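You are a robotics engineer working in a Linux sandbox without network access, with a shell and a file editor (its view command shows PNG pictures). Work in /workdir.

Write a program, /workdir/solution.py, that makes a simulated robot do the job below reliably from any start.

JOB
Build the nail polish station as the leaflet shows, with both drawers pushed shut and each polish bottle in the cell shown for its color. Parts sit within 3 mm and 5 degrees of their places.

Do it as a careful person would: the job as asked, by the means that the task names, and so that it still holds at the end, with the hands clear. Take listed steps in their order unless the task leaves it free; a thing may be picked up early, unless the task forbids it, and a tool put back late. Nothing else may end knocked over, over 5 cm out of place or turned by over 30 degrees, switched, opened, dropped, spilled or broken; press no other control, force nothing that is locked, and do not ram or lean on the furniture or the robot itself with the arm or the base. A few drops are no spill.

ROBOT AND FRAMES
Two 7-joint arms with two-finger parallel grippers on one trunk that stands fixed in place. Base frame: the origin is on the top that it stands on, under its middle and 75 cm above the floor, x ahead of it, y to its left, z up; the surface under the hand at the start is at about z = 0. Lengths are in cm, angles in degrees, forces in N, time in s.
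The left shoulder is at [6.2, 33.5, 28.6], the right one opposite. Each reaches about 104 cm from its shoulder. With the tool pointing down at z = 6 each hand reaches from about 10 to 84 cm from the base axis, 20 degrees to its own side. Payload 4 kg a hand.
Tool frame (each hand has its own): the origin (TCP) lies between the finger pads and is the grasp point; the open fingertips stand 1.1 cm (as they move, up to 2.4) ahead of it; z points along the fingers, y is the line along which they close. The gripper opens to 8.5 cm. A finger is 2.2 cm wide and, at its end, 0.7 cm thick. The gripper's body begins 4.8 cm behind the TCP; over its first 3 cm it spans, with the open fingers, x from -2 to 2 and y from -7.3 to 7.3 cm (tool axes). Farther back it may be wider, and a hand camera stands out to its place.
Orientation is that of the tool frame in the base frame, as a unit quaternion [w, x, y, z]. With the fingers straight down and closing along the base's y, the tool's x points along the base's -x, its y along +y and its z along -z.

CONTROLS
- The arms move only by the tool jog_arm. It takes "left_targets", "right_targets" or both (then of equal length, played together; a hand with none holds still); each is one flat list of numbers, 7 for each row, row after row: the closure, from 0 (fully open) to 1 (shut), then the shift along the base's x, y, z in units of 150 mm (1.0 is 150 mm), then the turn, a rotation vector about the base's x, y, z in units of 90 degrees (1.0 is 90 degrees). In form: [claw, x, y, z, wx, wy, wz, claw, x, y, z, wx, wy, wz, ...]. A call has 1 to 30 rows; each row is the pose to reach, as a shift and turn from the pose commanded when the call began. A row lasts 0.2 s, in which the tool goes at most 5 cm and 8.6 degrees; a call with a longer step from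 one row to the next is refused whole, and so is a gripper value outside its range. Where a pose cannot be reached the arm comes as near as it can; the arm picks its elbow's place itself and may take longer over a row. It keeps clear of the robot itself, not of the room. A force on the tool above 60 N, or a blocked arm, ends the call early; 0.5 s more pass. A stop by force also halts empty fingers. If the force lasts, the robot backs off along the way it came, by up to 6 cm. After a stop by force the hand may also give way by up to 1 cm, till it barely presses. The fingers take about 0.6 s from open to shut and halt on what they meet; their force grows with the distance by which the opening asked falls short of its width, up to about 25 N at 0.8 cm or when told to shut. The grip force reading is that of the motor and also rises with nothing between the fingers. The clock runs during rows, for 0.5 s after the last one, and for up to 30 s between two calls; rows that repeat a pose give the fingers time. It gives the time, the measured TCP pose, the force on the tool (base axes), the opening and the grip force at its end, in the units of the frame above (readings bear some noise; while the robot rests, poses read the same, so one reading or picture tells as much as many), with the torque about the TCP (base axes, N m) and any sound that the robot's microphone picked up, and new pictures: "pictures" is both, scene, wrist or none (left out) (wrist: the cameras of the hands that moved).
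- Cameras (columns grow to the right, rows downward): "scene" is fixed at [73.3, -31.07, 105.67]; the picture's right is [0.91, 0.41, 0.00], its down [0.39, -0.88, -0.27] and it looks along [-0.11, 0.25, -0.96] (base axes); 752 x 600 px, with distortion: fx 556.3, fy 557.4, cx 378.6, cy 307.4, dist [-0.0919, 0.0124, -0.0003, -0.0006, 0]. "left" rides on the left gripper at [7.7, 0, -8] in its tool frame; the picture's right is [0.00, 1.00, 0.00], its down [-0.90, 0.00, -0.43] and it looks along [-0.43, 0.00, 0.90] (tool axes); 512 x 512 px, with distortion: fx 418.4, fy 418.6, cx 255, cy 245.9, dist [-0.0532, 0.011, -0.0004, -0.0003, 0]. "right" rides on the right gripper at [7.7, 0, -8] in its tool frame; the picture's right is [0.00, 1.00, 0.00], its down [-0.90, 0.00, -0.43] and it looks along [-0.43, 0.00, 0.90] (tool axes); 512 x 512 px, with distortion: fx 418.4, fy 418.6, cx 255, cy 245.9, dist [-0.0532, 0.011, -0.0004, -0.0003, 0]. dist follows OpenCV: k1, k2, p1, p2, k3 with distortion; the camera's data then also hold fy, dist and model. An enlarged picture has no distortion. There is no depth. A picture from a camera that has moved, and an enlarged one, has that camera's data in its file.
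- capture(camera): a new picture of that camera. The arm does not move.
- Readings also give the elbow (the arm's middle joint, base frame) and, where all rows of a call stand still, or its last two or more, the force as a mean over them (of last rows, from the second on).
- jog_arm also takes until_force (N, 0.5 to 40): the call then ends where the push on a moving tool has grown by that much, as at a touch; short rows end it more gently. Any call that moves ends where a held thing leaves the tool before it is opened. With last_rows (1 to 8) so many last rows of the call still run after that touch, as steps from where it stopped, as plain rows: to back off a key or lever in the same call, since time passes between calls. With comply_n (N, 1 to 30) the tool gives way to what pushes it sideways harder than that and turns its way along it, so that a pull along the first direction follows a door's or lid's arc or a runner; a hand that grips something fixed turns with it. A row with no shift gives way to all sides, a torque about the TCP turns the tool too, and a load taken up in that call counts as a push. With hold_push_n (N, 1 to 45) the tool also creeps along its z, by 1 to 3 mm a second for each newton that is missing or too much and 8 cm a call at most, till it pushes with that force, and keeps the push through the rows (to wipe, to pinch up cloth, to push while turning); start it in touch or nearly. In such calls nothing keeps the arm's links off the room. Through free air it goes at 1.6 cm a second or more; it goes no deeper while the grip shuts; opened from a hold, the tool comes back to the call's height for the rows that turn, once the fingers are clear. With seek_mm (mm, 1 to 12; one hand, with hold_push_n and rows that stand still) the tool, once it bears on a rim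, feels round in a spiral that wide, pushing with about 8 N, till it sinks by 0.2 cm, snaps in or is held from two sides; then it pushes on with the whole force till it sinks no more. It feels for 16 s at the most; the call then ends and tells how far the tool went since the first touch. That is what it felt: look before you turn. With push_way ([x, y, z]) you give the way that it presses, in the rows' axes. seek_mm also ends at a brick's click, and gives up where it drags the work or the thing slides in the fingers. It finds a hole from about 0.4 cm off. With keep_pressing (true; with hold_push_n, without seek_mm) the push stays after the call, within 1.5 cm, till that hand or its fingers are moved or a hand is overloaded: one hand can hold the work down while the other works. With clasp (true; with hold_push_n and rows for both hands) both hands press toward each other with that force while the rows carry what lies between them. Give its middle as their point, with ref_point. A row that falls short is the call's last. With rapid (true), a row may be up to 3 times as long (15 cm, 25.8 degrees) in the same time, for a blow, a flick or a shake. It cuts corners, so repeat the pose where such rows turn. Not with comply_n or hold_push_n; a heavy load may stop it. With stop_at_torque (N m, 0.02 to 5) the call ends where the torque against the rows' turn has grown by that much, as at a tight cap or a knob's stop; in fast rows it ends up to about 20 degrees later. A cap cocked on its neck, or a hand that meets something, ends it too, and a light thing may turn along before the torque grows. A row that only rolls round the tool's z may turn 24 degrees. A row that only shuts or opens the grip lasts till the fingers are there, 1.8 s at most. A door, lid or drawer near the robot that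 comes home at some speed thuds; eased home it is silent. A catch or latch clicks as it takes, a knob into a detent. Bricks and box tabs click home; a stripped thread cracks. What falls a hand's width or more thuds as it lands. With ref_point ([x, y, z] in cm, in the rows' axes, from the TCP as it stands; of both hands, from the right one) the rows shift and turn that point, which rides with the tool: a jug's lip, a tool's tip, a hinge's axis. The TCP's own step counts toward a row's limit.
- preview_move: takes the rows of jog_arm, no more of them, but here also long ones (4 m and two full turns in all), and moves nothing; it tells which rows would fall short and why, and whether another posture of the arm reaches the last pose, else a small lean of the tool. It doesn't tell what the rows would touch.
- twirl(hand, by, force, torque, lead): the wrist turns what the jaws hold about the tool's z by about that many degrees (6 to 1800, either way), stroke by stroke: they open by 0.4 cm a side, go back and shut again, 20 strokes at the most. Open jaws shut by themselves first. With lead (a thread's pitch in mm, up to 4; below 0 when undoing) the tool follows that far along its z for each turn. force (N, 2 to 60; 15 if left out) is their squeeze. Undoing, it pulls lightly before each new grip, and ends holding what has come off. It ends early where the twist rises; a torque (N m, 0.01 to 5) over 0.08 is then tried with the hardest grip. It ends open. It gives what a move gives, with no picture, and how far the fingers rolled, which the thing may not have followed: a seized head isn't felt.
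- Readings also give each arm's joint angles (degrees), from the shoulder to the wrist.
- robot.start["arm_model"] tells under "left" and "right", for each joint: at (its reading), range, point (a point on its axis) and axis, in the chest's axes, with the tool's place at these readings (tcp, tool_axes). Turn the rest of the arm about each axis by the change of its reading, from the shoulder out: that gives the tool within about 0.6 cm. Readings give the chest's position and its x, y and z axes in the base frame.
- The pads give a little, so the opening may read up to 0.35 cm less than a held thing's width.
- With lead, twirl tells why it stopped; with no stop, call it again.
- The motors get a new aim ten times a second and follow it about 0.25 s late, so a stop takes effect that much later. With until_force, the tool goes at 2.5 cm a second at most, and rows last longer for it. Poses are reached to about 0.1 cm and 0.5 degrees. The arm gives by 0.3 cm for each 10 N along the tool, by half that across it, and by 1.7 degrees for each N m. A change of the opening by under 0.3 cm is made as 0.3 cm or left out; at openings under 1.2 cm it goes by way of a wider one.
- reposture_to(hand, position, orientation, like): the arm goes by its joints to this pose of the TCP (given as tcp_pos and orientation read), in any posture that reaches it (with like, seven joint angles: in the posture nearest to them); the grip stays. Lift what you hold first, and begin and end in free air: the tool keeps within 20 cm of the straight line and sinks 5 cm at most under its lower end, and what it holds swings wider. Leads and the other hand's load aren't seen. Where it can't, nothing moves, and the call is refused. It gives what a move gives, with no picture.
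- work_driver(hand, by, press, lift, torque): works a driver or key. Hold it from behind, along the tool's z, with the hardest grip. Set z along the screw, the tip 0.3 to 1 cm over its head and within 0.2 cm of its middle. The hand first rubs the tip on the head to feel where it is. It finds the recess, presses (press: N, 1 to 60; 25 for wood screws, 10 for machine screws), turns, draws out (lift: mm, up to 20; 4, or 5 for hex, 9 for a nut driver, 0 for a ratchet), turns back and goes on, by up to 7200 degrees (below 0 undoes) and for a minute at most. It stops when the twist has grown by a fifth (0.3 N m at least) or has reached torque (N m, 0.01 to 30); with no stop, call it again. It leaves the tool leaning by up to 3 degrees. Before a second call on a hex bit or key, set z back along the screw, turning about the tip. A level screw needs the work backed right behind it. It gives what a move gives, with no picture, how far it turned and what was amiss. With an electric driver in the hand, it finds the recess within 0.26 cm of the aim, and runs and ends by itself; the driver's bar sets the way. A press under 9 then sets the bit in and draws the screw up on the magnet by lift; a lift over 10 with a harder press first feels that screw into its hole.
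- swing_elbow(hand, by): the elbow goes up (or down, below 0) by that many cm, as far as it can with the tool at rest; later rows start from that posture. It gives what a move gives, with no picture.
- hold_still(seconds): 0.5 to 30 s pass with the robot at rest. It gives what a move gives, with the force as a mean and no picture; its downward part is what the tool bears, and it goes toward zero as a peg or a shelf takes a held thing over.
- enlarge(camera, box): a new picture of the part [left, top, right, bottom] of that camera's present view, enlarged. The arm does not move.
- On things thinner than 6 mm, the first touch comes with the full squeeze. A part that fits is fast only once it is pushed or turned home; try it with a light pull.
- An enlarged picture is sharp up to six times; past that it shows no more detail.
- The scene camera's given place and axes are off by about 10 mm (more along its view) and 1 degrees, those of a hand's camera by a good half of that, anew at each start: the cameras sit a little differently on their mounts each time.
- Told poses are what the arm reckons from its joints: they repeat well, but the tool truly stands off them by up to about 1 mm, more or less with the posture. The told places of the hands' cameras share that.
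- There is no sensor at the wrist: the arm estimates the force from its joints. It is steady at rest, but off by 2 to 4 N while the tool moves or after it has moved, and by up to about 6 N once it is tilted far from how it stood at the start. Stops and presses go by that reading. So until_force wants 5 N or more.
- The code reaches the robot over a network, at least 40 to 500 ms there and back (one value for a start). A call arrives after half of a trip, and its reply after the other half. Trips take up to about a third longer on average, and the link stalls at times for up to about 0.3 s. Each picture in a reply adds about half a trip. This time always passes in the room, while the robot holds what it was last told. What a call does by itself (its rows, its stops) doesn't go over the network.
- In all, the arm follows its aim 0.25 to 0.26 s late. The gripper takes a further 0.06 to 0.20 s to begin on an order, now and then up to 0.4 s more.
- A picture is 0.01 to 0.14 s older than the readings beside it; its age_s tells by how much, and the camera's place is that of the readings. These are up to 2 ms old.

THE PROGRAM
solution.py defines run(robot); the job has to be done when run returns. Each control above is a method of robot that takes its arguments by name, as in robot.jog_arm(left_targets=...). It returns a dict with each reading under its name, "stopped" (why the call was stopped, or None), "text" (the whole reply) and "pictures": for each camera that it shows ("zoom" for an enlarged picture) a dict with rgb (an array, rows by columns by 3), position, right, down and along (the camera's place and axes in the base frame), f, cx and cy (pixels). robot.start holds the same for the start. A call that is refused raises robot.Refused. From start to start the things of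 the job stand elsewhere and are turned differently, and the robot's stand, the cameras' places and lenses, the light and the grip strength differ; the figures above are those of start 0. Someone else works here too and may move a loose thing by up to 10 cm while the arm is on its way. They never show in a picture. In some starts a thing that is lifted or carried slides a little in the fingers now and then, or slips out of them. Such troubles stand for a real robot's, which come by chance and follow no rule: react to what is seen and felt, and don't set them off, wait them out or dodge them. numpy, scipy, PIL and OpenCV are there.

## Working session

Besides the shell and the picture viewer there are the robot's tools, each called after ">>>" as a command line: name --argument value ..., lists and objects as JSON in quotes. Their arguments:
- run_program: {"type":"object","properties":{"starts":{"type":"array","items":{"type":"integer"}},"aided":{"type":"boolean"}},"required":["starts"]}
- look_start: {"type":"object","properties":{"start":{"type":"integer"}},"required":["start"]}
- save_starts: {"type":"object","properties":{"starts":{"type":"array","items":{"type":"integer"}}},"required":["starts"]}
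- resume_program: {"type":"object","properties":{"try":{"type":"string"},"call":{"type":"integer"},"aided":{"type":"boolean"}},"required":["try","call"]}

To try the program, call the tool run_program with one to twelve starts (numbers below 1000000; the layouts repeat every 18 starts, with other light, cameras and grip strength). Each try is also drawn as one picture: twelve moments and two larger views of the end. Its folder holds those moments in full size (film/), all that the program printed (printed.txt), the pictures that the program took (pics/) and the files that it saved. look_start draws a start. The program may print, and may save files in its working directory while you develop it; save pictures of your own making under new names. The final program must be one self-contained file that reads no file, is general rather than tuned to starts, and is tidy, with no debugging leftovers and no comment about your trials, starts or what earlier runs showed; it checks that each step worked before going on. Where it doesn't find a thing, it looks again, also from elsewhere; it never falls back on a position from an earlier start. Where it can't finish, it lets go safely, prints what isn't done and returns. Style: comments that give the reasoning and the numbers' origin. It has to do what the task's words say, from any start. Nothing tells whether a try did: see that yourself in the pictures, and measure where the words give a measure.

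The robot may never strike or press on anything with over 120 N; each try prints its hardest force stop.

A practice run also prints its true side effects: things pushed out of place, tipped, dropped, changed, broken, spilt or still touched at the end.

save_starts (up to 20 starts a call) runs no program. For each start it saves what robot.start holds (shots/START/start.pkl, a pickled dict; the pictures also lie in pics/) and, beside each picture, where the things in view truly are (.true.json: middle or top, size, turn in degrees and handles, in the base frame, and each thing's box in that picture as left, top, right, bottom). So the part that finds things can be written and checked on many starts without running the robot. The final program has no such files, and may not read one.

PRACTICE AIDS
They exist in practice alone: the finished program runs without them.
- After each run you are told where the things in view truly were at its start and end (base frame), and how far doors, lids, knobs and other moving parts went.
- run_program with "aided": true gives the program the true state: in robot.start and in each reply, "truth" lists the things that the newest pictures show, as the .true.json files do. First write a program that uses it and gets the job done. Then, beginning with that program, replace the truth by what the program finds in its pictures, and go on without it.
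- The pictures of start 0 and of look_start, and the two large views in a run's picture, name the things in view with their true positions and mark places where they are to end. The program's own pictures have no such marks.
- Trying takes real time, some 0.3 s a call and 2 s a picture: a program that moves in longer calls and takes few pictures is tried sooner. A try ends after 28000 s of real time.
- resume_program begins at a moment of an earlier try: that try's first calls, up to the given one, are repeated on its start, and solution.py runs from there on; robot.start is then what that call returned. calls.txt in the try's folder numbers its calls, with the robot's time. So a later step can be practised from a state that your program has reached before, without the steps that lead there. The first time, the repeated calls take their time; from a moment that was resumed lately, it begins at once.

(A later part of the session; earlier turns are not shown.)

```bash
cd /workdir && cat src/e_room.py src/f_look.py src/g_find.py
```

```text
# --------------------------------------------------------------------------
# Keeping clear: of the things on the table, and of the other arm.
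# --------------------------------------------------------------------------

class Trouble(Exception):
    """A step didn't go as planned. The message says how."""


class NoGrip(Trouble):
    """A thing can't be moved along any of these ways, as things stand."""

    def __init__(self, thing, ways):
        super().__init__(f'no grip on the {thing.name} suits both where it is and where it goes')
        self.thing, self.ways = thing, ways


@functools.lru_cache
def hand_points(gap, spacing):
    """Points on the hand, and the extra room that each wants: the body more than the fingers."""
    points = np.r_[box_points(finger_boxes(gap), spacing), box_points(HAND_BOXES, 2.5 * spacing)]
    return points, np.interp(points[:, 2], (-9, -3), (0.6, 0.0))


class Body:
    """An arm with its hand and load, in one posture or in a row of them, as points with radii."""

    def __init__(self, hand, joints, tools=None, gap=None, load=None):
        joints = np.atleast_2d(joints)
        self.tools = hand.chain.forward(joints)[0] if tools is None else np.reshape(tools, (-1, 4, 4))
        self.links = hand.chain.spheres(joints)
        self.gap = round(hand.gap if gap is None else gap, 1)
        self.load = load    # (shape, its pose in the tool frame)

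    def points(self, spacing, first_link=0):
        own, radii = hand_points(self.gap, spacing)
        if self.load:
            carried = apply(self.load[1], box_points(self.load[0].boxes, 1.5 * spacing))
            own, radii = np.r_[own, carried], np.r_[radii, np.zeros(len(carried))]
        placed = own @ self.tools[:, :3, :3].transpose(0, 2, 1) + self.tools[:, None, :3, 3]
        links = self.links[:, first_link:]
        radii = np.r_[radii, np.full(links.shape[1], LINK_RADIUS + 1)]
        return np.concatenate([placed, links], axis=1).reshape(-1, 3), np.tile(radii, len(links))

    def from_things(self, things, spacing=0.6):
        """The least room to the table and to the things, in cm; anything over 4 counts as 4."""
        points, radii = self.points(spacing, first_link=10)     # from near the elbow: the shoulder stays put
        least = min(4.0, (points[:, 2] - radii).min())
        for thing in things:
            near = np.linalg.norm(points - thing.middle, axis=1) < thing.radius + radii + least
            if near.any():
                least = min(least, (box_distance(points[near], thing.pose, thing.shape.boxes) - radii[near]).min())
        return least

    def from_body(self, other):
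        (mine, my_radii), (theirs, their_radii) = self.points(4.0), other.points(4.0)
        return (cdist(mine, theirs) - my_radii[:, None] - their_radii).min()


ARMS_APART = 3.0    # cm between the two arms' models; the robot stops an arm that comes too near
SPARE = 4.0         # degrees to keep from a joint's limit


class Room:
    """The things on the table and the two hands, which it moves about without touching anything."""

    def __init__(self, robot):
        self.link = Link(robot)
        self.hands = [Hand(self.link, name) for name in ('left', 'right')]
        post = Shape([[around(0, 11), around(0, 11), (0, 32)]])
        self.trunk = [Thing('mast', Shape([[around(0, 13), around(0, 13), (0, 110)]]), np.eye(4))]
        self.trunk += [Thing('arm foot', post, shift(*hand.chain.shoulder[:2])) for hand in self.hands]
        self.things = list(self.trunk)

    def other(self, hand):
        return self.hands[hand is self.hands[0]]

    def body(self, hand, joints=None, tools=None):
        """The arm as it is now, or with its present opening and load in other postures."""
        load = hand.held and (hand.held.shape, hand.in_hand)
        return Body(hand, hand.joints if joints is None else joints, tools, load=load)

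    def hand_with(self, thing):
        return next((hand for hand in self.hands if hand.held is thing), None)

    def standing(self, *but):
        """The things that no hand holds."""
        return [thing for thing in self.things if thing not in but and not self.hand_with(thing)]

    def route(self, hand, target):
        """A clear way to target: straight up, over by the joints, straight down. None if there is none."""
        here, things, other = hand.tool, self.standing(), self.body(self.other(hand))
        (last,), (spare,) = hand.chain.solve(target)
        if spare < 0:
            return None
        # A hand that is already closer to something than the margins allow must still get away.
        now = self.body(hand)
        margin, berth = min(0.3, now.from_things(things, 1.2) - 0.2), min(1.5, now.from_body(other) - 1)

        def leg(low, joints, height):
            """The top of the climb from a pose, drawn in toward the shoulder as reach demands."""
            if height <= low[2, 3]:
                return low, joints
            inward = unit(hand.chain.shoulder[:2] - low[:2, 3])
            for drawn in (0, 6, 12, -8):
                poses = between(low, shift(*drawn * inward, height - low[2, 3]) @ low, 2.5)
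                path, spares = hand.chain.solve(poses, joints)
                body = self.body(hand, path[1:], poses[1:])
                if spares[1:].min() > 0 and body.from_things(things, 1.2) > margin and body.from_body(other) > berth:
                    return poses[-1], path[-1]
            return None, None

        def clear(first, second):
            """Whether a swing has room. The robot keeps clear of its trunk by itself, so that needs less."""
            path = np.linspace(first, second, int(np.abs(second - first).max() / 3) + 2)
            body = self.body(hand, path)
            if body.from_body(other) < berth:
                return False
            return (body.from_things([thing for thing in things if thing not in self.trunk], 1.5) > 2.0
                    and body.from_things(self.trunk, 4) > -0.5)

        climbs = []
        for height in (0, 14, 20, 26, 33, 40, 48):
            (out, first), (over, second) = leg(here, hand.joints, height), leg(target, last, height)
            if out is not None and over is not None:
                climbs.append((out, over, first, second))
                if clear(first, second):
                    return out, over, [first, second]
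        # Failing that, by way of an upright hand high up, out in front of the shoulder.
        vias, spares = hand.chain.solve([shift(*hand.chain.shoulder[:2]) @ turn('z', heading) @ shift(reach, 0, 38)
                                         @ turn('z', 180) @ DOWN for heading in (0, -40, 40) for reach in (45, 30)])
        for (out, over, first, second), via in itertools.product(climbs, vias[spares > SPARE]):
            via = np.r_[via[:6], (first[6] + second[6]) / 2]
            if clear(first, via) and clear(via, second):
                return out, over, [first, via, second]
        return None

    def travel(self, hand, target):
        """Take the hand to a pose in free air. The other arm makes way if it has to."""
        way = self.route(hand, target)
        other = self.other(hand)
        if way is None and not other.held and not self.parked(other):
            self.park(other)
            way = self.route(hand, target)
        if way is None:
            raise Trouble(f'there is no clear way for the {hand.name} hand')
        out, over, corners = way
        stopped = None
        if apart(hand.tool, out)[0] > 0.5:
            stopped = hand.line(out)
        # In pieces of 60 degrees at the shoulder, the arc stays within what one call allows.
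        postures = np.concatenate([np.linspace(first, second, int(abs(second[0] - first[0]) / 60) + 2)[1:]
                                   for first, second in zip(corners, corners[1:])])
        for pose, joints in zip([*hand.chain.forward(postures)[0][:-1], over], postures):
            stopped = stopped or hand.swing(pose, joints)
        if not stopped and apart(over, target)[0] > 0.1:
            stopped = hand.line(target)
        if stopped:
            raise Trouble(f'the {hand.name} arm was stopped: {stopped}')

    @staticmethod
    def rest(hand):
        """Beside its own shoulder, where the arm hides nothing of the table from the scene camera."""
        return shift(26, 46 * hand.side, 38) @ turn('z', 180) @ DOWN

    def parked(self, hand):
        return apart(hand.tool, self.rest(hand))[0] < 3

    def park(self, hand):
        if not self.parked(hand):
            self.travel(hand, self.rest(hand))


# --------------------------------------------------------------------------
# Aiming the cameras.
# --------------------------------------------------------------------------

def camera_on(point, azimuth, elevation, distance, roll=0):
    """The tool pose whose camera looks down at point, heading along azimuth."""
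    camera = (turn('z', azimuth) @ turn('y', elevation - 90) @ turn('z', roll)
              @ turn('y', 25.46) @ DOWN @ CAMERA)
    # The point is to show a little above the picture's middle, clear of the fingers.
    camera[:3, 3] = point - distance * camera[:3, :3] @ unit((0, -0.1, 1))
    return camera @ inverse(CAMERA)


def frame_on(view, points):
    """The square of a view's pixels that holds the points, for an enlarged picture."""
    pixels = np.clip(view.project(points), 0, view.size)
    low, high = pixels.min(axis=0), pixels.max(axis=0)
    side = np.clip(1.15 * (high - low).max() + 16, view.size.min() / 5, view.size.min())
    corner = np.clip((low + high - side) / 2, 0, view.size - side)
    return [*corner, *(corner + side)]


class Looker(Room):
    """A room with cameras: the scene camera (hand None), and one on each hand."""

    def __init__(self, robot):
        super().__init__(robot)
        self.scene_mount = Estimate(np.eye(4), (1, 1, 2, 1, 1, 1))
        self.scene_cast = np.ones(3)
        mounts = {'scene': self.scene_mount, **{hand.name: hand.mount for hand in self.hands}}
        self.lenses = {name: View(robot.start['pictures'][name], mount) for name, mount in mounts.items()}

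    def picture(self, hand=None, box=None):
        """A picture that knows where the robot itself is in the way."""
        if hand:
            view = hand.picture(box)
        else:
            mount = Estimate(self.scene_mount.pose, (0.3, 0.3, 0.3, 0.15, 0.15, 0.3))
            view = self.link.picture('scene', mount, self.scene_cast, box)
        for arm in self.hands:
            view.blockers.append((arm.tool, finger_boxes(round(arm.gap, 1))))
            if arm is not hand:
                links = arm.chain.spheres(arm.joints)[0]
                view.blockers += [(arm.tool, HAND_BOXES),
                                  (np.eye(4), np.stack([links - LINK_RADIUS, links + LINK_RADIUS], axis=1))]
        return view

    def close_up(self, hand, points):
        """A picture of the points, enlarged where that gains anything."""
        lens = self.lenses[hand.name if hand else 'scene']
        if hand:
            lens.told = hand.tool @ CAMERA
        box = frame_on(lens, points)
        return self.picture(hand, box if box[2] - box[0] < 0.8 * lens.size.min() else None)

    def viewpoints(self, hand, points, elevations, distances, busy=(), merit=None, ignore=()):
        """Tool poses from which the hand's camera sees the points, the best first.

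        busy are postures that the other arm will take meanwhile; the last of them blocks the view.
        merit rates a camera's place beyond what it sees of the points.
        """
        centre = (points.min(axis=0) + points.max(axis=0)) / 2
        poses = [camera_on(centre, azimuth, elevation, distance, roll) for azimuth in range(0, 360, 20)
                 for elevation in elevations for distance in distances for roll in (0, 90, 180, 270)]
        ray = apply(inverse(hand.tool @ CAMERA), centre)
        if ray[2] < max(distances) + 5 and np.all(np.abs(ray[:2] / ray[2] + (0, 0.1)) < 0.2):
            poses.append(hand.tool)     # it may do to stay
        joints, spare = hand.chain.solve(poses)
        screens = [(thing.pose, thing.shape.boxes) for thing in self.standing(*ignore)
                   if np.linalg.norm(thing.middle - centre) < thing.radius + max(distances)]
        screens += [(body.tools[-1], np.r_[finger_boxes(body.gap), HAND_BOXES]) for body in busy[-1:]]
        scores, seen = np.full(len(poses), -np.inf), {}
        for i in np.flatnonzero(spare > SPARE):
            eye = (poses[i] @ CAMERA)[:3, 3]
            place = tuple(np.round(eye / 4))
            if place not in seen:
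                seen[place] = 1 - np.any([hidden(points, eye, *screen) for screen in screens], axis=0).mean()
            way = np.abs(joints[i] - hand.joints).max()
            scores[i] = (seen[place] + (merit(eye) if merit else 0) + min(spare[i], 20) / 200
                         - way / 1000 + 0.1 * (way < 3))
        for i in np.argsort(-scores)[:np.isfinite(scores).sum()]:
            body = self.body(hand, joints[i], poses[i]) if hand.held else Body(hand, joints[i], poses[i], FULL_GAP)
            if (all(body.from_body(other) > ARMS_APART for other in busy)
                    and body.from_things(self.standing(), 1.5) > 3):
                yield poses[i]

    def go_and_see(self, hand, viewpoints):
        """Take the hand to the first of the viewpoints that it has a way to. False if there is none."""
        for pose in itertools.islice(viewpoints, 6):
            if apart(hand.tool, pose)[0] > 0.5:
                if not self.route(hand, pose):
                    continue
                self.travel(hand, pose)
            if hand.closure and not hand.held:      # open fingers hide less
                hand.set_gap(FULL_GAP)
            return True
        return False


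# --------------------------------------------------------------------------
# Finding things anywhere in a picture.
# --------------------------------------------------------------------------

def sweep(view, shape, heights, cell, lift=0.0, count=6):
    """The upright poses, lift above the table, at which the shape's level edges fit best.

    The picture is laid flat at each of the edges' heights and turned step by step. The edges
    then run along rows and columns, and a correlation scores all places at once.
    """
    half = int(65 / cell)
    grid = np.stack(np.meshgrid(*[np.arange(-half, half + 1) * cell] * 2), axis=-1)
    size = int(np.abs(shape.points[:, :2]).max() / cell) + 1
    best = []
    for yaw in np.arange(0, 90, 3):
        frame = shift(47, 0, lift) @ turn('z', yaw)
        scores = np.zeros((4,) + grid.shape[:2], np.float32)
        for height in heights:
            pixels = view.project(apply(frame, np.dstack([grid, np.full(grid.shape[:2], height)])))
            flat = np.log(view.colours(pixels) + 8)
            steps = [np.roll(flat, -1, axis) - np.roll(flat, 1, axis) for axis in (1, 0)]
            seen = view.inside(pixels, 3)
            rise = [np.tanh(step.mean(axis=2) / 0.2) * seen for step in steps]
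            change = [np.tanh(np.linalg.norm(step, axis=2) / 0.4) * seen for step in steps]
            level = (np.abs(shape.along[:, 2]) < 0.9) & (np.abs(shape.points[:, 2] - height) < cell)
            for quarter in range(4):
                spin = turn('z', 90 * quarter)
                spots = np.round(apply(spin, shape.points[level])[:, 1::-1] / cell).astype(int) + size
                outward, polarity = apply(spin, shape.outward[level]).round(), np.sign(shape.polarity[level])
                # An edge of known sense scores by its sign; any other by running the right way.
                for channel, weights in ((rise[0], -outward[:, 0] * polarity), (rise[1], -outward[:, 1] * polarity),
                                         (change[0] - change[1], np.where(outward[:, 0], 1, -1) * (polarity == 0))):
                    if np.any(weights):
                        kernel = np.zeros((2 * size + 1,) * 2, np.float32)
                        np.add.at(kernel, tuple(spots.T), weights)
                        scores[quarter] += cv2.filter2D(channel, -1, kernel, borderType=cv2.BORDER_CONSTANT)
        for quarter, score in enumerate(scores):
            for _ in range(3):
                _, peak, _, (column, row) = cv2.minMaxLoc(score)
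                best.append((peak, frame @ shift(*grid[row, column]) @ turn('z', 90 * quarter)))
                cv2.circle(score, (column, row), int(4 / cell), 0, -1)
    poses = []
    for _, pose in sorted(best, key=lambda entry: -entry[0]):
        if len(poses) < count and all(np.any(np.array(apart(pose, kept)) > (3, 20)) for kept in poses):
            poses.append(pose)
    return poses


def colour_cast(view):
    """Gains that make white things white. The table, a pale green, is the greenest large area."""
    green = np.log(view.smooth + 4) @ (-0.5, 1, -0.5)
    table = np.median(view.smooth[green > np.percentile(green, 85)], axis=0)
    return table[1] / table * (0.98, 1.0, 0.93)


# Range of hue and least saturation, measured on the bottles in dim and in overexposed pictures.
# Bamboo has orange's hue or nearly, but is paler.
COLOURS = {'red': (348, 370, 0.42), 'orange': (13, 30, 0.57), 'yellow': (41, 68, 0.42), 'green': (85, 150, 0.27),
           'teal': (160, 200, 0.33), 'blue': (205, 238, 0.36), 'purple': (243, 284, 0.24), 'pink': (287, 346, 0.16)}


def coloured(view, colour):
    """A mask of the pixels that have the colour."""
    # The cameras flatten what is nearly too bright, which would turn orange yellow and pink purple.
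    bright = view.smooth + 1.2 * np.maximum(view.smooth - 220, 0)
    hue, saturation, value = cv2.split(cv2.cvtColor(np.float32(bright * view.cast), cv2.COLOR_RGB2HSV))
    low, high, least = COLOURS[colour]
    return ((hue - low) % 360 < high - low) & (saturation > least) & (value > 40)


def brass(view, drawer):
    """How much of the knob's place, for a drawer at that pose, has the colour of brass."""
    red, green, blue = (view.colours(view.project(apply(drawer, box_about((0, -5.9, 2.0), 0.4, 5)))) * view.cast + 10).T
    # Greener than bamboo, which may stand right beside it.
    return np.mean((green > 1.35 * blue) & (red > green) & (red < 1.35 * green))


def cover(view, things):
    """A mask of the pixels that lie within the outlines of the things' boxes."""
    mask = np.zeros(view.rgb.shape[:2], np.uint8)
    for thing in things:
        points = apply(inverse(view.pose) @ thing.pose, box_points(thing.shape.boxes, 3))
        points = points[np.abs(points[:, :2]).max(axis=1) < 1.5 * points[:, 2]]     # in front of the lens
        if len(points):
            cv2.fillConvexPoly(mask, cv2.convexHull(view.pixels(points).astype(np.int32)), 1)
    return mask > 0


def strange(view, things):
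    """For each pixel: 1 if it shows bamboo or white plastic that none of the things explains, -1 if bare ground.

    Both are told from the ground they lie on, rack, mat or table, by being lighter or warmer than it.
    """
    logs = np.log(view.smooth * view.cast + 4)
    light, warmth = logs.mean(axis=2), logs[..., 0] - logs[..., 2]
    slabs = cover(view, [thing for thing in things if thing.shape in (RACK, MAT)])
    green = np.uint8((logs @ (-0.5, 1, -0.5) > 0.025) & (logs[..., 1] > logs[..., 0]))
    green = cv2.morphologyEx(green, cv2.MORPH_OPEN, np.ones((5, 5))) > 0
    ground = np.zeros(slabs.shape, np.uint8)    # the floor beyond the table is brown too, and says nothing
    if np.any(green | slabs):
        cv2.fillConvexPoly(ground, cv2.convexHull(cv2.findNonZero(np.uint8(green | slabs))), 1)
    marks = np.zeros(slabs.shape, np.float32)
    for region, sample, lighter in ((slabs, slabs, 0.35), ((ground > 0) & ~slabs, green & ~slabs, 0.17)):
        if sample.any():
            odd = (light > np.median(light[sample]) + lighter) | (warmth > np.median(warmth[sample]) + 0.3)
            marks[region] = np.where(odd & ~(green & slabs), 1, -1)[region]
    known = cover(view, [thing for thing in things if thing.shape not in (RACK, MAT)])
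    marks[(cv2.dilate(np.uint8(known), np.ones((5, 5))) > 0) & (marks > 0)] = 0
    return marks


def match_patches(views, marks, shape, spot):
    """The pose near the spot, any way up, at which the shape covers most marked and least bare pixels.

    Thousands of poses are tried; the best are kept and scattered ever more narrowly.
    """
    chance, count, size = np.random.default_rng(0), 3000, shape.size
    inside = np.array(list(itertools.product(np.linspace(-0.46, 0.46, 13), (0.0,), np.linspace(-0.44, 0.44, 7)))) * size
    inside[:, 1] = 0.45 * size[1] * (-1) ** np.arange(len(inside))
    marks = [cv2.GaussianBlur(each, (0, 0), 2) for each in marks]
    places = spot + chance.uniform(-1, 1, (count, 3)) * (3, 3, 1.5)
    spins = Rotation.from_quat(chance.normal(size=(count, 4)))
    for spread in np.geomspace(1, 0.04, 14):
        axes, scores = spins.as_matrix(), np.zeros(count)
        for view, each in zip(views, marks):
            pixels = np.float32(view.project(inside @ axes.transpose(0, 2, 1) + places[:, None]))
            sight = np.einsum('ni,nij->nj', unit(view.pose[:3, 3] - places), axes)
            scores += np.abs(sight) @ (size.prod() / size) * cv2.remap(each, pixels, None, cv2.INTER_LINEAR).mean(axis=1)
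        best = np.argsort(-scores)[np.arange(count) % 100]
        pose = make_pose(places[best[0]], axes[best[0]]) @ shift(*-shape.middle)
        places = places[best] + chance.normal(0, spread, (count, 3))
        spins = spins[best] * Rotation.from_rotvec(chance.normal(0, 15 * spread, (count, 3)), degrees=True)
    return pose


def upturned(shape):
    """A plate's pose, in its own frame, when turned over onto its top edge."""
    return shift(0, 0, shape.size[2]) @ turn('x', 180)


BOTTLE_RADIUS = 1.7


def lying(x, y, floor, heading):
    """The pose of a bottle that lies with its flask at (x, y), the cap toward heading."""
    return shift(x, y, floor + BOTTLE_RADIUS) @ turn('z', heading) @ turn('y', 90) @ shift(0, 0, -2)


def spot_bottle(view, colour, floor_at, allowed):
    """The standing and the lying pose that overlap a patch of the colour best, as (share, pose)."""
    per_cm = view.focal[0] * max(-view.pose[2, 2], 0.5) / (view.pose[2, 3] - 2.5)
    scale = min(1.0, 9 / per_cm)    # 9 pixels to the cm are enough
    per_cm *= scale
    patches = cv2.resize(np.float32(coloured(view, colour) & allowed), None, fx=scale, fy=scale,
                         interpolation=cv2.INTER_AREA)
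    # Closing fills the holes that lettering and highlights leave.
    patches = cv2.morphologyEx(patches, cv2.MORPH_CLOSE, np.ones((2 * int(0.4 * per_cm) + 1,) * 2))
    peaks = cv2.blur(patches, (int(2.5 * per_cm),) * 2) - cv2.blur(patches, (int(9 * per_cm),) * 2)
    border, play, best = int(9 * per_cm), int(2.5 * per_cm), [(0.0, None)] * 2
    patches = cv2.copyMakeBorder(patches, *[border] * 4, cv2.BORDER_CONSTANT)
    for _ in range(4):
        _, peak, _, (column, row) = cv2.minMaxLoc(peaks)
        if peak < 0.15:
            break
        cv2.circle(peaks, (column, row), int(4 * per_cm), 0, -1)
        pixel = (np.array([column, row]) + 0.5) / scale - 0.5
        x, y, _ = view.on_plane(pixel, 2.5)
        floor, window = floor_at(x, y), patches[row:row + 2 * border, column:column + 2 * border]
        for pose in [shift(x, y, floor)] + [lying(x, y, floor, heading) for heading in range(0, 360, 15)]:
            inside = np.zeros((2 * (border - play),) * 2, np.float32)
            for _, pixels in BOTTLE.hulls(view, inverse(view.pose) @ pose):
                cv2.fillConvexPoly(inside, np.int32(16 * ((pixels - pixel) * scale + border - play)), 1, shift=4)
            _, shared, _, spot = cv2.minMaxLoc(cv2.matchTemplate(window, inside, cv2.TM_CCORR))
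            overlap = shared / (inside.sum() + window.sum() - shared)
            kind = int(lean_of(pose) > 45)
            if overlap > best[kind][0]:
                moved = view.on_plane(pixel + np.subtract(spot, play) / scale, 2.5) - (x, y, 2.5)
                best[kind] = overlap, shift(*moved) @ pose
    return best
```

```bash
cd /workdir && cat src/h_survey.py
```

```text
# --------------------------------------------------------------------------
# What is where on the table.
# --------------------------------------------------------------------------

FLAT = (1, 1, 0.1, 0.3, 0.3, 3)     # spreads of a pose that is roughly known and lies flat
LOOSE = (1, 1, 0.6, 4, 4, 4)        # of one that may also lean on the edge of the mat
FALLEN = (0.3, 0.3, 0.3, 0.7, 0.7, 0.7)     # of a loose plate, whose lean a single view can't tell
STANDING, LYING = (0.5, 0.5, 0.1, 1, 1, 0.1), (0.15, 0.5, 0.5, 10, 2, 0.1)      # of a bottle


class Surveyor(Looker):
    """Finds the things, and finds them again when they have moved."""

    surveyed = False

    def survey(self):
        """Find everything, and how each camera really sits."""
        self.things = list(self.trunk)
        for hand in self.hands:     # nothing on the table is known yet: go over all of it
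            hand.line(raised(hand.tool, max(40 - hand.tool[2, 3], 0)))
        self.clear_view()
        view = self.picture()
        self.scene_cast = view.cast = colour_cast(view)
        self.find_leaflet(view)
        self.base = self.add('base', BASE)
        self.locate(self.base)
        for hand in self.hands:
            self.calibrate(hand)
            self.park(hand)

        # The base, now well known, places the scene camera; rack and mat give its tilt and scale.
        view = self.picture()
        self.find_rack(view)
        seen = Thing('base', BASE, self.base.pose)
        search([view], seen, moves(x=(4, 0.25), y=(4, 0.25), rz=(3, 1.5)), 0.25)
        correction = self.base.pose @ inverse(seen.pose)
        self.scene_mount.pose = inverse(view.told) @ correction @ view.pose
        views = [view] + [self.close_up(None, thing.corners) for thing in (self.base, self.rack)]
        for each in views:
            each.mount = self.scene_mount
        for thing in (self.rack, self.mat, self.leaflet):
            thing.believe(correction @ thing.pose, (2, 2, 0.05, 0.1, 0.1, 3))
        fit([(each, thing) for each in views for thing in (self.base, self.rack, self.mat)],
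            [self.scene_mount, self.rack, self.mat], self.things, (1, 0.6, 0.4, 0.25, 0.15, 0.1))
        self.fit_leaflet(view)
        self.find_basket(view)
        self.tray = self.add('tray', TRAY)
        self.drawers = [self.add('drawer', DRAWER) for _ in range(2)]
        self.bottles = {colour: self.add(f'{colour} bottle', BOTTLE) for colour in COLOURS}
        for thing in self.loose():
            self.find_in(view, None, thing) or self.locate(thing)
        self.surveyed = True

    def add(self, name, shape, pose=NOWHERE):
        self.things.append(Thing(name, shape, pose))
        return self.things[-1]

    def loose(self):
        return [thing for thing in self.standing() if thing.shape in (TRAY, DRAWER, BOTTLE) and not thing.holder]

    def floor_at(self, x, y):
        """The height of what a thing at that place stands on."""
        heights = [thing.shape.size[2] for thing in self.things if thing.shape in (RACK, MAT, BASE)
                   and box_distance((x, y, 0.5), thing.pose, thing.shape.boxes) < 0]
        return max(heights, default=0.0)

    def clear_view(self):
        for hand in self.hands:
            self.park(hand)

    def calibrate(self, hand):
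        """Find how the camera sits on its mount, from its own fingers and from the base seen from four sides."""
        hand.set_gap(FULL_GAP)
        for _ in range(3):
            centre, views = apply(self.base.pose, (0, 0, BASE_TOP)), []
            heading = np.degrees(np.arctan2(*(centre - hand.chain.shoulder)[1::-1]))
            # From one elevation alone, a twist of the camera would look like a turn of the base.
            for side, elevation in ((50, 45), (130, 90), (230, 90), (310, 45)):
                poses = (camera_on(centre, heading + side + aside, elevation + steeper, 30)
                         for steeper in (0, 15) for aside in (0, 25, -25))
                if self.go_and_see(hand, poses):
                    views.append(hand.picture())
            if self.fit_mount(hand, views):
                hand.cast = np.median([colour_cast(view) for view in views], axis=0)
                return
            self.locate(self.base)
        raise Trouble(f'the {hand.name} camera gets no clear view of the base')

    def fit_mount(self, hand, views):
        """Fit the base in each view alone, then find the one mount and base that explain them all."""
        base, start, shown = self.base, levelled(self.base.pose, 0), {}
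        for view in views:
            view.mount = hand.mount
            seen = Thing('base', BASE, start, (2, 2, 2, 2, 2, 3))
            search([view], seen, moves(x=(4.5, 0.3), y=(4.5, 0.3), z=(2, 0.5), rz=(4, 2)), 0.4)
            fit([(view, seen)], [seen], reaches=(0.4, 0.4, 0.25, 0.15, 0.08))
            TRACE('seen', seen, [], support(view, seen)[0])  # DEV
            if support(view, seen)[0] > 0.75:
                shown[view] = view.project(seen.corners)
        if len(shown) < 3:
            return False

        def misses(change):
            base.pose, hand.mount.pose = start @ from_vector(change[:6]), from_vector(change[6:])
            pixels = [view.project(base.corners) - corners for view, corners in shown.items()]
            return np.r_[np.ravel(pixels) / 3, change / np.r_[FLAT, hand.mount.spread]]

        misses(least_squares(misses, np.zeros(12)).x)
        base.believe(levelled(base.pose, 0), FLAT)
        # The base alone leaves the fingers up to 2 mm off, enough to strain a part in its slot.
        pairs = [(view, thing) for view in shown for thing in (base, Thing('pads', OPEN_PADS, view.told @ inverse(CAMERA)))]
        fit(pairs, [base, hand.mount], reaches=(0.4, 0.3, 0.25, 0.15, 0.08, 0.06))
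        TRACE('calibrate', base, views, to_vector(hand.mount.pose), to_vector(base.pose), [support(*pair)[0] for pair in pairs])  # DEV
        return np.mean([support(view, thing, within=0.12)[0] for view, thing in pairs]) > 0.8

    def find_leaflet(self, view):
        """Of the outlines that would suit the leaflet, its own is the one around all the print."""
        grey = view.smooth.mean(axis=2)
        ground = cv2.morphologyEx(grey, cv2.MORPH_CLOSE, np.ones((7, 7)))
        ink = np.float32((grey < 0.85 * ground) & (ground > np.percentile(grey, 70)))
        poses, printed = sweep(view, LEAFLET, range(1, 26, 4), 1.0, count=40), []
        for pose in poses:
            outline = cv2.convexHull(view.project(apply(pose, LEAFLET.points)).astype(np.int32))
            printed.append(np.sum(ink * cv2.fillConvexPoly(np.zeros_like(ink), outline, 1)))
        self.leaflet = self.add('leaflet', LEAFLET, poses[np.argmax(np.array(printed) > 0.85 * max(printed))])
        self.fit_leaflet(view)

    def fit_leaflet(self, view):
        self.leaflet.believe(levelled(self.leaflet.pose, 0), (2, 2, 0.2, 2, 0.3, 3))
        fit([(view, self.leaflet)], [self.leaflet], reaches=(1.5, 1, 0.6, 0.4))

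    def find_rack(self, view):
        """Rack and mat are dark slabs of about one size. The rack is the one with the flat parts."""
        self.rack = self.add('rack', RACK)
        self.plates = [self.add(name, shape) for name, shape, _ in RACKED]
        for plate, (_, _, seat) in zip(self.plates, RACKED):
            plate.sit_in(self.rack, seat)
        slabs, tried = sweep(view, MAT, [0.8], 0.7, 0.2, count=4), []
        for pose in slabs:
            self.rack.believe(levelled(pose, 0), FLAT)
            search([view], self.rack, moves(x=(1.5, 0.25), y=(2, 0.25), rz=(3, 1)), 0.25, self.things)
            fit([(view, self.rack)], [self.rack], self.things)
            tried.append((support(view, self.rack, self.things)[0], self.rack.pose))
        share, self.rack.pose = max(tried, key=lambda entry: entry[0])
        TRACE('rack', self.rack, [view], [entry[0] for entry in tried])  # DEV
        mats = [pose for pose in slabs if apart(pose, self.rack.pose)[0] > 20]
        if share < 0.55 or not mats:
            raise Trouble('the rack with the flat parts and the mat are not to be seen')
        self.mat = self.add('mat', MAT, levelled(mats[0], 0))
        fit([(view, self.mat)], [self.mat], reaches=(1, 0.6, 0.4))

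    def find_basket(self, view):
        """The basket is white like much else, but the towel in it is the one large orange patch."""
        _, _, sizes, centres = cv2.connectedComponentsWithStats(np.uint8(coloured(view, 'orange')))
        if len(sizes) > 1 and sizes[1:, cv2.CC_STAT_AREA].max() > 1200:     # about 40 square cm
            x, y, _ = view.on_plane(centres[1 + sizes[1:, cv2.CC_STAT_AREA].argmax()], 5.0)
            self.add('basket', BASKET, shift(x, y) @ turn('z', yaw_of(self.rack.pose)))

    def locate(self, thing):
        """Find a thing wherever it is: by the scene camera, else by the hands' from all over the table."""
        if thing.holder:
            return self.locate(thing.holder)
        self.clear_view()
        if not thing.lost:
            if thing.shape in (BASE, RACK, TRAY, DRAWER) and self.settle(
                    [self.close_up(None, box_about(thing.middle, thing.radius + 2))], thing, 1.5):
                return
            thing.lose()
        if self.find_in(self.picture(), None, thing):
            return
        spots = [np.array((x, y, 0.0)) for x in (25, 50, 75) for y in (-45, -15, 15, 45)]
        for spot in sorted(spots, key=lambda spot: np.linalg.norm(spot - thing.last[:3, 3])):
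            hand = self.hands[int(spot[1] < 0)]
            if self.go_and_see(hand, self.viewpoints(hand, spot[None], (60, 80), (45,))):
                if self.find_in(self.picture(hand), hand, thing):
                    return
            self.park(hand)
        raise Trouble(f'the {thing.name} is nowhere to be seen')

    def find_in(self, view, hand, thing):
        """Look for the thing all over a view that the camera still has. Returns whether it is there."""
        if thing.shape is BOTTLE:
            found = self.find_bottle(view, thing) and self.find_bottle(self.close_up(hand, box_about(thing.middle, 6)), thing)
        elif thing.shape in PLATES:
            found = any(self.find_plate(spot, thing) for spot in self.strange_spots(view, hand, thing))
        else:
            found = self.find_upright(view, hand, thing)
        if not found:
            thing.pose = NOWHERE
        return found

    def find_upright(self, view, hand, thing):
        # Once the tray is on the base, it is the tray that shows from above.
        roof = next((rider for rider in thing.riders if rider.shape is TRAY), thing)
        lift = roof.seat[2, 3] if roof.holder else 0.0 if thing.shape in (BASE, RACK) else 0.5
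        top = roof.shape.size[2]
        for pose in sweep(view, roof.shape, [top], 0.3, lift):
            roof.pose = pose
            # One like it, or anything else that is known to be there, rules the place out.
            if all(box_distance(apply(pose, (0, 0, top / 2)), other.pose, other.shape.boxes) > 0
                   and apart(pose, other.pose)[0] > 5 for other in self.standing(thing)
                   if other.shape not in (MAT, RACK, BOTTLE) and not other.holder):
                close = self.close_up(hand, box_about(thing.middle, thing.radius))
                if self.settle([close], thing, 1.0):
                    if thing.shape is DRAWER:   # its rim is the same both ways round; its knob tells the front
                        thing.pose = max(thing.pose, thing.pose @ turn('z', 180), key=functools.partial(brass, close))
                    return True
        return False

    def strange_spots(self, view, hand, plate):
        """Where a view shows something that may be the lost plate, the nearest to its last place first."""
        per_cm = view.focal[0] / view.pose[2, 3]
        patches = cv2.blur(np.maximum(strange(view, self.standing(plate)), 0), (int(3 * per_cm),) * 2)
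        # On edge it hardly shows from above. But it stays on edge only if it fell no way at all.
        last = np.r_[plate.last[:2, 3], 2.0]
        spots = [] if hand else [(10.0, last)]
        for _ in range(3):
            _, peak, _, pixel = cv2.minMaxLoc(patches)
            cv2.circle(patches, pixel, int(plate.radius * per_cm), 0, -1)
            spot = view.on_plane(np.array(pixel), 2.0)
            if peak > 0.3 and self.within_table(spot) > -15:
                spots.append((np.linalg.norm(spot - last), spot))
        return [spot for _, spot in sorted(spots, key=lambda entry: entry[0])]

    def find_plate(self, spot, plate):
        """Look at a spot from three sides for a plate that lies, leans or stands there."""
        plate.pose, views, room = NOWHERE, [], box_about(spot + UP, plate.radius)
        hand = self.hands[int(spot[1] < 0)]
        self.clear_view()
        scene = self.close_up(None, box_about(spot, plate.radius + 3))
        for _ in range(2):
            def merit(eye):
                return min(np.linalg.norm(unit(eye - spot) - unit(view.pose[:3, 3] - spot)) for view in [scene] + views)
            if self.go_and_see(hand, self.viewpoints(hand, room * (1, 1, 0) + 2 * UP, (55, 70), (22 + plate.radius,),
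                                                     [self.body(self.other(hand))], merit)):
                views.append(self.picture(hand))
        return self.fit_plate(views + [scene], spot, plate)

    def fit_plate(self, views, spot, plate):
        others, mounts = self.standing(plate), [view.mount.pose for view in views]
        plate.pose = levelled(plate.last, self.floor_at(*plate.last[:2, 3]))
        search(views, plate, moves(x=(2, 0.25), y=(2, 0.125), z=(0.8, 0.8), rz=(20, 2)), 0.2, others)
        fallen = match_patches(views, [strange(view, others) for view in views], plate.shape, spot)
        best = (0.0, NOWHERE)
        for guess in (plate.pose, fallen, fallen @ upturned(plate.shape)):
            for view, mount in zip(views, mounts):
                view.mount.pose = mount
            plate.believe(guess, (1, 1, 1, 8, 5, 5))
            track(views, plate, [(moves(x=(0.6, 0.15), y=(0.6, 0.15), z=(0.6, 0.15), rx=(8, 4)), 0.15)], others)
            shares = [share for share, count in (support(view, plate, others, 0.08) for view in views) if count > 30]
            TRACE('plate', plate, views, to_vector(plate.pose), shares)  # DEV
            # It mustn't be one of its kind that is known already.
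            if len(shares) > 1 and min(shares) > 0.55 and all(
                    box_distance(plate.middle, other.pose, other.shape.boxes) > 0.1 for other in others
                    if other.shape in PLATES):
                # Only the notches tell top from bottom. Without any, the upper edge is the top.
                best = max(best, (np.mean(shares) + 0.02 * plate.pose[2, 2], plate.pose), key=lambda entry: entry[0])
        plate.pose = best[1]
        return best[0] > 0.7

    def find_bottle(self, view, bottle, within=None):
        """Find a bottle by its colour, if asked only near where it was. Returns whether it is there."""
        allowed = ~cover(view, [thing for thing in self.things if thing.shape in (LEAFLET, BASKET)])
        if within:
            allowed &= cover(view, [Thing('', Shape([[around(0, 2 * within)] * 3]), shift(*bottle.middle))])
        # Seen from aside, a standing bottle covers much the same patch as a lying one: the edges decide.
        best, others = (0.0, bottle.pose), self.standing(bottle)
        for overlap, pose in spot_bottle(view, bottle.name.split()[0], self.floor_at, allowed):
            if overlap > 0.35 and np.linalg.norm(pose[:2, 3] - (40, 0)) < 75:
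                bottle.believe(pose, STANDING if lean_of(pose) < 45 else LYING)
                fit([(view, bottle)], [bottle], others, (0.5, 0.3, 0.2, 0.12, 0.08))
                score = overlap + support(view, bottle, others)[0]
                TRACE('bottle', bottle, [], lean_of(pose), overlap, score - overlap)  # DEV
                best = max(best, (score, bottle.pose), key=lambda entry: entry[0])
        bottle.pose = best[1]
        return best[0] > 0

    def settle(self, views, thing, within):
        """Fit a thing that rests within some cm of where it is thought. Returns whether it does."""
        others, before = self.standing(), thing.pose
        level = inverse(thing.pose) @ levelled(thing.pose, thing.pose[2, 3])
        search(views, thing, level @ moves(x=(within, 0.15), y=(within, 0.15), rz=(4, 2)) @ inverse(level), 0.2, others)
        if thing.shape in (BASE, RACK):     # their free height takes up the error in the camera's own
            thing.believe(levelled(thing.pose, 0), (1, 1, 3, 0.3, 0.3, 3))
        else:
            thing.believe(thing.pose, FALLEN if thing.shape in PLATES else LOOSE)
        fit([(view, thing) for view in views], [thing], others, (0.4, 0.4, 0.25, 0.15, 0.08, 0.06))
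        share, count = support(views[-1], thing, others, 0.1)
        TRACE('settle', thing, views, share, count)  # DEV
        if thing.shape in (BASE, RACK):
            thing.pose = levelled(thing.pose, 0)
        if share > 0.6 and count > 30:
            return True
        thing.pose = before
        return False
```

```bash
cd /workdir && cat src/i_plan.py
```

```text
# --------------------------------------------------------------------------
# Choosing a hand and a grip that work both where a thing is and where it has to go.
# --------------------------------------------------------------------------

class Grip:
    """A way to hold a thing, given by the pose of the shut fingertips in the thing's frame."""

    def __init__(self, tips, width, cost):
        self.tool = backed(tips, fingertip(width))
        self.width, self.cost = width, cost
        self.opening = min(width + 1.6, FULL_GAP)       # 8 mm a side: several times the cameras' error


def wall_grips(spots, width, tilts):
    """Grips from above on a wall along the x of each (pose, cost) spot, with the camera to either side.

    Flat pads leave one freedom, the tilt along the wall. It lends reach and gets around tall things.
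    """
    return [Grip(pose @ turn('y', tilt) @ turn('z', flip) @ DOWN, width, cost + abs(tilt) / 30)
            for pose, cost in spots for tilt in tilts for flip in (0, 180)]


def plate_grips(shape, places, bite):
    _, thickness, height = shape.size
    return wall_grips([(shift(x, 0, height - bite), abs(x) / 5) for x in places], thickness, range(-36, 37, 12))


GRIPS = {
    SHORT_PANEL: plate_grips(SHORT_PANEL, (0, -2, 2), 2.4),
    LONG_PANEL: plate_grips(LONG_PANEL, (0, -2.6, 2.6, -5, 5), 2.4),
    # The dividers are held between their crossings, where the fingers have a cell to go into.
    LONG_DIVIDER: plate_grips(LONG_DIVIDER, (-2.1, 2.1, -5.6, 5.6), 1.3),
    SHORT_DIVIDER: plate_grips(SHORT_DIVIDER, (-2.1, 2.1), 1.7),
    MIRROR: plate_grips(MIRROR, (0, -2.5, 2.5), 2.6),
    TRAY: (wall_grips([(shift(0, 4.425, 1.7), 0)], 2.85, range(-24, 25, 12))
           + wall_grips([(shift(0, -5.425, 1.7), 1.5)], 0.85, range(-24, 25, 12))),
    # Near its front, a drawer can be slid in half way before the hand comes up against the tray.
    DRAWER: (wall_grips([(shift(x, -2.9, 1.5) @ turn('z', 90), 0) for x in (-3.8, 3.8)], 0.4, range(-24, 25, 12))
             + wall_grips([(shift(x, -4.8, 1.5), 1.0) for x in (-2.2, 2.2)], 0.4, range(-24, 25, 12))),
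    # A bottle is held by its cap. The steep tilts take a lying one so that it can be stood up.
    BOTTLE: ([Grip(shift(0, 0, 4.9) @ turn('y', tilt) @ DOWN, 1.45, abs(tilt) / 30) for tilt in (0, -15, 15)]
             + [Grip(shift(0, 0, 5.7) @ turn('y', tilt) @ DOWN @ shift(0, 0, 0.75), 1.45, abs(tilt) / 30)
                for tilt in (-30, 30, -40, 40, -50, 50, -60, 60)]
             + [Grip(shift(0, 0, 5.7) @ turn('y', tilt) @ DOWN @ shift(0, 0, 0.5), 1.45, 3.5) for tilt in (-75, 75, -90, 90)]
             + [Grip(shift(0, 0, 2.0) @ turn('y', tilt) @ DOWN @ shift(0, 0, 0.7), 3.4, 3.0)
                for tilt in (-90, 90, -110, 110, -130, 130)]),
}


def pinches(plate):
    """Grips from straight above on the two long edges of a plate that has fallen over."""
    length, up = plate.shape.size[0], plate.pose[2, :3]
    frame = shift(*plate.shape.middle) @ turn('x', np.degrees(np.arctan2(-up[1], up[2])))
    corners = apply(inverse(plate.pose @ frame), plate.corners)
    width, lowest = np.ptp(corners[:, 1]), corners[:, 2].min()
    if lean_of(plate.pose) < 30 or width > FULL_GAP - 1:
        return []
    return wall_grips([(frame @ shift(x, 0, lowest), abs(x) / 5) for x in np.linspace(1.3 - length / 2, length / 2 - 1.3, 5)],
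                      width, (0,))


HOVER = 9.0     # how far back along its fingers the hand stops to look, and how high it lifts
RETREAT = 7.0   # how far it draws back after letting go
STAND_OFF = 14.0    # how far back a hand is clear of the other one at a handover
LANES = Shape([[(-10, 10), (-19.5, -6), (1.5, 10)]]).boxes      # in front of the base: the way in for the drawers


def twins(shape, pose):
    """The poses that look just like the one given."""
    step = 15 if shape is BOTTLE else 360 if shape in (TRAY, DRAWER) else 180
    return np.array([pose @ turn('z', spin) for spin in range(0, 360, step)])


class Plan:
    """hand takes the thing, which lies at start, with grip; pick and place are the arm doing the two ends.

    way is the index of the way along which the thing goes, or for a handover the Meeting.
    """

    def __init__(self, hand, grip, start, way, pick, place, cost):
        self.hand, self.grip, self.start, self.way = hand, grip, start, way
        self.pick, self.place, self.cost = pick, place, cost


# Where the giving hand holds a thing out, and the grip that the other hand takes on that twin of it.
Meeting = collections.namedtuple('Meeting', 'tool twin grip')


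def room_between(giver, taker, relative):
    """The least room between two hands with these grips, while one comes in and the other one leaves."""
    points = apply(relative, hand_points(round(taker.opening, 1), 1.0)[0])
    points = np.concatenate([points, points - 4 * relative[:3, 2], points - 8 * relative[:3, 2], points + 4 * UP])
    return box_distance(points, np.eye(4), np.r_[finger_boxes(round(giver.opening, 1)), HAND_BOXES]).min()


class Planner(Surveyor):
    """Weighs the ways to move a thing by reach, by the tool's lean and by the room they leave."""

    @staticmethod
    def postures(hand, tools):
        """Joint angles and costs for an array of short runs of tool poses; inf where out of reach."""
        runs = tools.reshape(-1, *tools.shape[-3:])
        joints, costs = np.zeros(runs.shape[:2] + (7,)), np.full(len(runs), np.inf)
        lean = np.degrees(np.arccos(np.clip(-runs[:, 0, 2, 2], -1, 1)))
        wrists = runs[:, 0, :3, 3] - hand.chain.wrist_back * runs[:, 0, :3, 2]
        worth = (lean < 63) & (np.linalg.norm(wrists - hand.chain.shoulder, axis=1) < 80)
        if worth.any():
            solved, spare = hand.chain.solve(runs[worth])
            joints[worth] = solved.reshape(-1, runs.shape[1], 7)
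            spare = spare.reshape(-1, runs.shape[1]).min(axis=1)
            smooth = np.ptp(joints[worth], axis=1).max(axis=1) < 60     # no joint wraps round on the way
            costs[worth] = np.where(smooth & (spare > SPARE), np.maximum(22 - spare, 0) / 12 + lean[worth] / 60, np.inf)
        return joints.reshape(*tools.shape[:-2], 7), costs.reshape(tools.shape[:-3])

    @staticmethod
    def roomiest(hand, tools, joints, costs, gap, things, limit):
        """Of the runs, the (cost, index, body) that is cheapest once lack of room is added to its cost."""
        best = (limit, None, None)
        for i in np.argsort(costs)[:40]:
            if costs[i] >= best[0]:
                break
            body = Body(hand, joints[i], tools[i], gap)
            room = body.from_things(things)
            cost = costs[i] + 5 * max(0.7 - room, 0)
            if room > 0.15 and cost < best[0]:
                best = (cost, i, body)
        return best

    def picks(self, thing):
        """For each hand and grip: the least that the pick can cost, and its runs for the thing's twins."""
        options, grips = [], GRIPS[thing.shape] + (pinches(thing) if thing.shape in PLATES else [])
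        for hand in self.hands:
            grasps = twins(thing.shape, thing.pose) @ np.array([grip.tool for grip in grips])[:, None]
            # A pinch goes right down to the table, so the check ends 3 mm short.
            tools = np.stack([raised(grasps, HOVER), raised(grasps, HOVER / 3), backed(grasps, HOVER),
                              backed(grasps, HOVER / 3), backed(grasps, 0.3)], axis=2)
            joints, costs = self.postures(hand, tools)
            costs += np.abs(joints[:, :, -1] - hand.joints).max(axis=2) / 600      # short swings save time
            options += [(grip.cost + runs[2].min(), hand, grip, runs) for grip, *runs in zip(grips, tools, joints, costs)]
        return sorted(options, key=lambda option: option[0])

    def placer(self, thing, ways, others):
        """A function that finds the best of the ways for a hand with a grip: its cost, its index, the arm on it."""
        outline = box_points(thing.shape.boxes, 0.8)
        loose = [other for other in others if other.shape not in (RACK, MAT) and not self.in_station(other)]
        blocked = [np.inf if any(box_distance(apply(pose, outline), other.pose, other.shape.boxes).min() < 0.4
                                 for pose in way for other in loose
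                                 if np.linalg.norm(other.middle - pose[:3, 3]) < other.radius + 2 * thing.radius)
                   else 0.0 for way in ways]

        def placing(hand, grip, in_hand, posture, limit=np.inf):
            tools = ways @ inverse(in_hand)
            tools = np.concatenate([backed(tools[:, -1:], RETREAT), backed(tools[:, -1:], RETREAT / 3), tools], axis=1)
            joints, costs = self.postures(hand, tools)
            costs += blocked + np.abs(joints[:, -1] - posture).max(axis=1) / 400
            return self.roomiest(hand, tools, joints, costs, grip.opening, others, limit)
        return placing

    def plan(self, thing, ways, without=()):
        """The best Plan to take the thing along one of the ways (rows of its poses), or None."""
        others = self.standing(thing, *without)
        placing = self.placer(thing, ways, others)
        if hand := self.hand_with(thing):
            cost, way, place = placing(hand, hand.grip, hand.in_hand, hand.joints)
            return place and Plan(hand, hand.grip, thing.pose, way, self.body(hand), place, cost)
        best, limit = None, np.inf
        for least, hand, grip, runs in self.picks(thing):
            if least >= limit:
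                break
            first, start, pick = self.roomiest(hand, *runs, grip.opening, others, limit - grip.cost)
            if pick:
                second, way, place = placing(hand, grip, inverse(grip.tool), runs[1][start, -1],
                                             limit - grip.cost - first)
                if place:
                    limit = grip.cost + first + second
                    best = Plan(hand, grip, twins(thing.shape, thing.pose)[start], way, pick, place, limit)
        return best

    def plan_handover(self, thing, ways, without=()):
        """The best Plan by which one hand takes the thing as it lies, and the other gets a grip for the ways."""
        others = self.standing(thing, *without)
        placing = self.placer(thing, ways, others)
        if hand := self.hand_with(thing):
            holds = [(0.0, hand, hand.grip, thing.pose, hand.in_hand, self.body(hand))]
        else:
            holds = []
            for _, hand, grip, runs in self.picks(thing):
                cost, start, pick = self.roomiest(hand, *runs, grip.opening, others, np.inf)
                if pick:
                    holds.append((grip.cost + cost, hand, grip, twins(thing.shape, thing.pose)[start], inverse(grip.tool), pick))
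        pairs = []
        for taker in {self.other(hold[1]) for hold in holds}:
            for grip in GRIPS[thing.shape]:
                cost, _, place = placing(taker, grip, inverse(grip.tool), taker.joints)
                pairs += [(hold[0] + grip.cost + cost, hold, grip, place) for hold in holds if place and hold[1] is not taker]
        spins = twins(thing.shape, np.eye(4))[::3 if thing.shape is BOTTLE else 1]
        for cost, (_, giver, first, start, in_hand, pick), grip, place in sorted(pairs, key=lambda pair: pair[0])[:400]:
            rooms = [room_between(first, grip, in_hand @ spin @ grip.tool) for spin in spins]
            for i in np.argsort(rooms)[::-1]:
                if rooms[i] > 1.0 and (tool := self.meeting_place(giver, in_hand @ spins[i] @ grip.tool, others)) is not None:
                    return Plan(giver, first, start, Meeting(tool, spins[i], grip), pick, place, cost)
        return None

    def meeting_place(self, giver, relative, others):
        """The giver's best pose for a handover in which the taker's tool is at relative to it, or None."""
        down, across = unit(UP + relative[:3, 2]), unit(UP - relative[:3, 2])
        # The two tools make a V over the middle of the table, each on its own arm's side.
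        vee = make_pose(relative[:3, 3] / 2, np.stack([np.cross(across, -down), across, -down], axis=1))
        places = shift(47, 0, 27) @ turn('z', 90 + 90 * giver.side) @ moves(x=(8, 8), rx=(15, 15), ry=(20, 20), rz=(60, 30))
        tools, costs, bodies = places @ inverse(vee), 0.0, []
        for hand, poses in ((giver, tools), (self.other(giver), tools @ relative)):
            runs = np.stack([poses, backed(poses, HOVER), backed(poses, STAND_OFF)], axis=1)
            joints, cost = self.postures(hand, runs)
            costs = costs + cost
            bodies.append((hand, joints, runs))
        for i in np.argsort(costs)[:5]:
            if np.isfinite(costs[i]) and all(Body(hand, joints[i], runs[i]).from_things(others, 1.5) > 2
                                             for hand, joints, runs in bodies):
                return tools[i]
        return None

    def free_spots(self, thing):
        """Roomy, flat places for the thing, spread over the table."""
        reach = np.linalg.norm(thing.shape.size[:2]) / 2
        spots = np.array([(x, y, 0.5) for x in range(16, 80, 2) for y in range(-60, 60, 2)])
        spots = spots[[self.within_table(spot) > reach + 2 for spot in spots]]
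        rim = box_distance(spots, self.mat.pose, MAT.boxes * (1, 1, 100) - (0, 0, 40))
        boxes = [(other.pose, other.shape.boxes) for other in self.standing(thing, self.mat)] + [(self.base.pose, LANES)]
        room = np.min([box_distance(spots + 2 * UP, *entry) for entry in boxes], axis=0) - reach
        merit = np.minimum(room, 9) - np.linalg.norm(spots - self.base.middle, axis=1) / 15
        chosen = []
        for i in np.argsort(-merit):
            if room[i] > 3 and abs(rim[i]) > reach + 1 and all(np.linalg.norm(spots[i] - spot) > 8 for spot in chosen):
                chosen.append(spots[i])
        return [shift(x, y, self.floor_at(x, y)) for x, y, _ in chosen[:8]]

    def within_table(self, point):
        """How far a point is inside the outline of mat, rack and leaflet. All that is table."""
        corners = np.concatenate([thing.corners[:, :2] for thing in (self.mat, self.rack, self.leaflet)])
        return cv2.pointPolygonTest(cv2.convexHull(np.float32(corners)), (float(point[0]), float(point[1])), True)

    def in_station(self, thing):
        return thing is self.base or thing.holder is not None and self.in_station(thing.holder)
```

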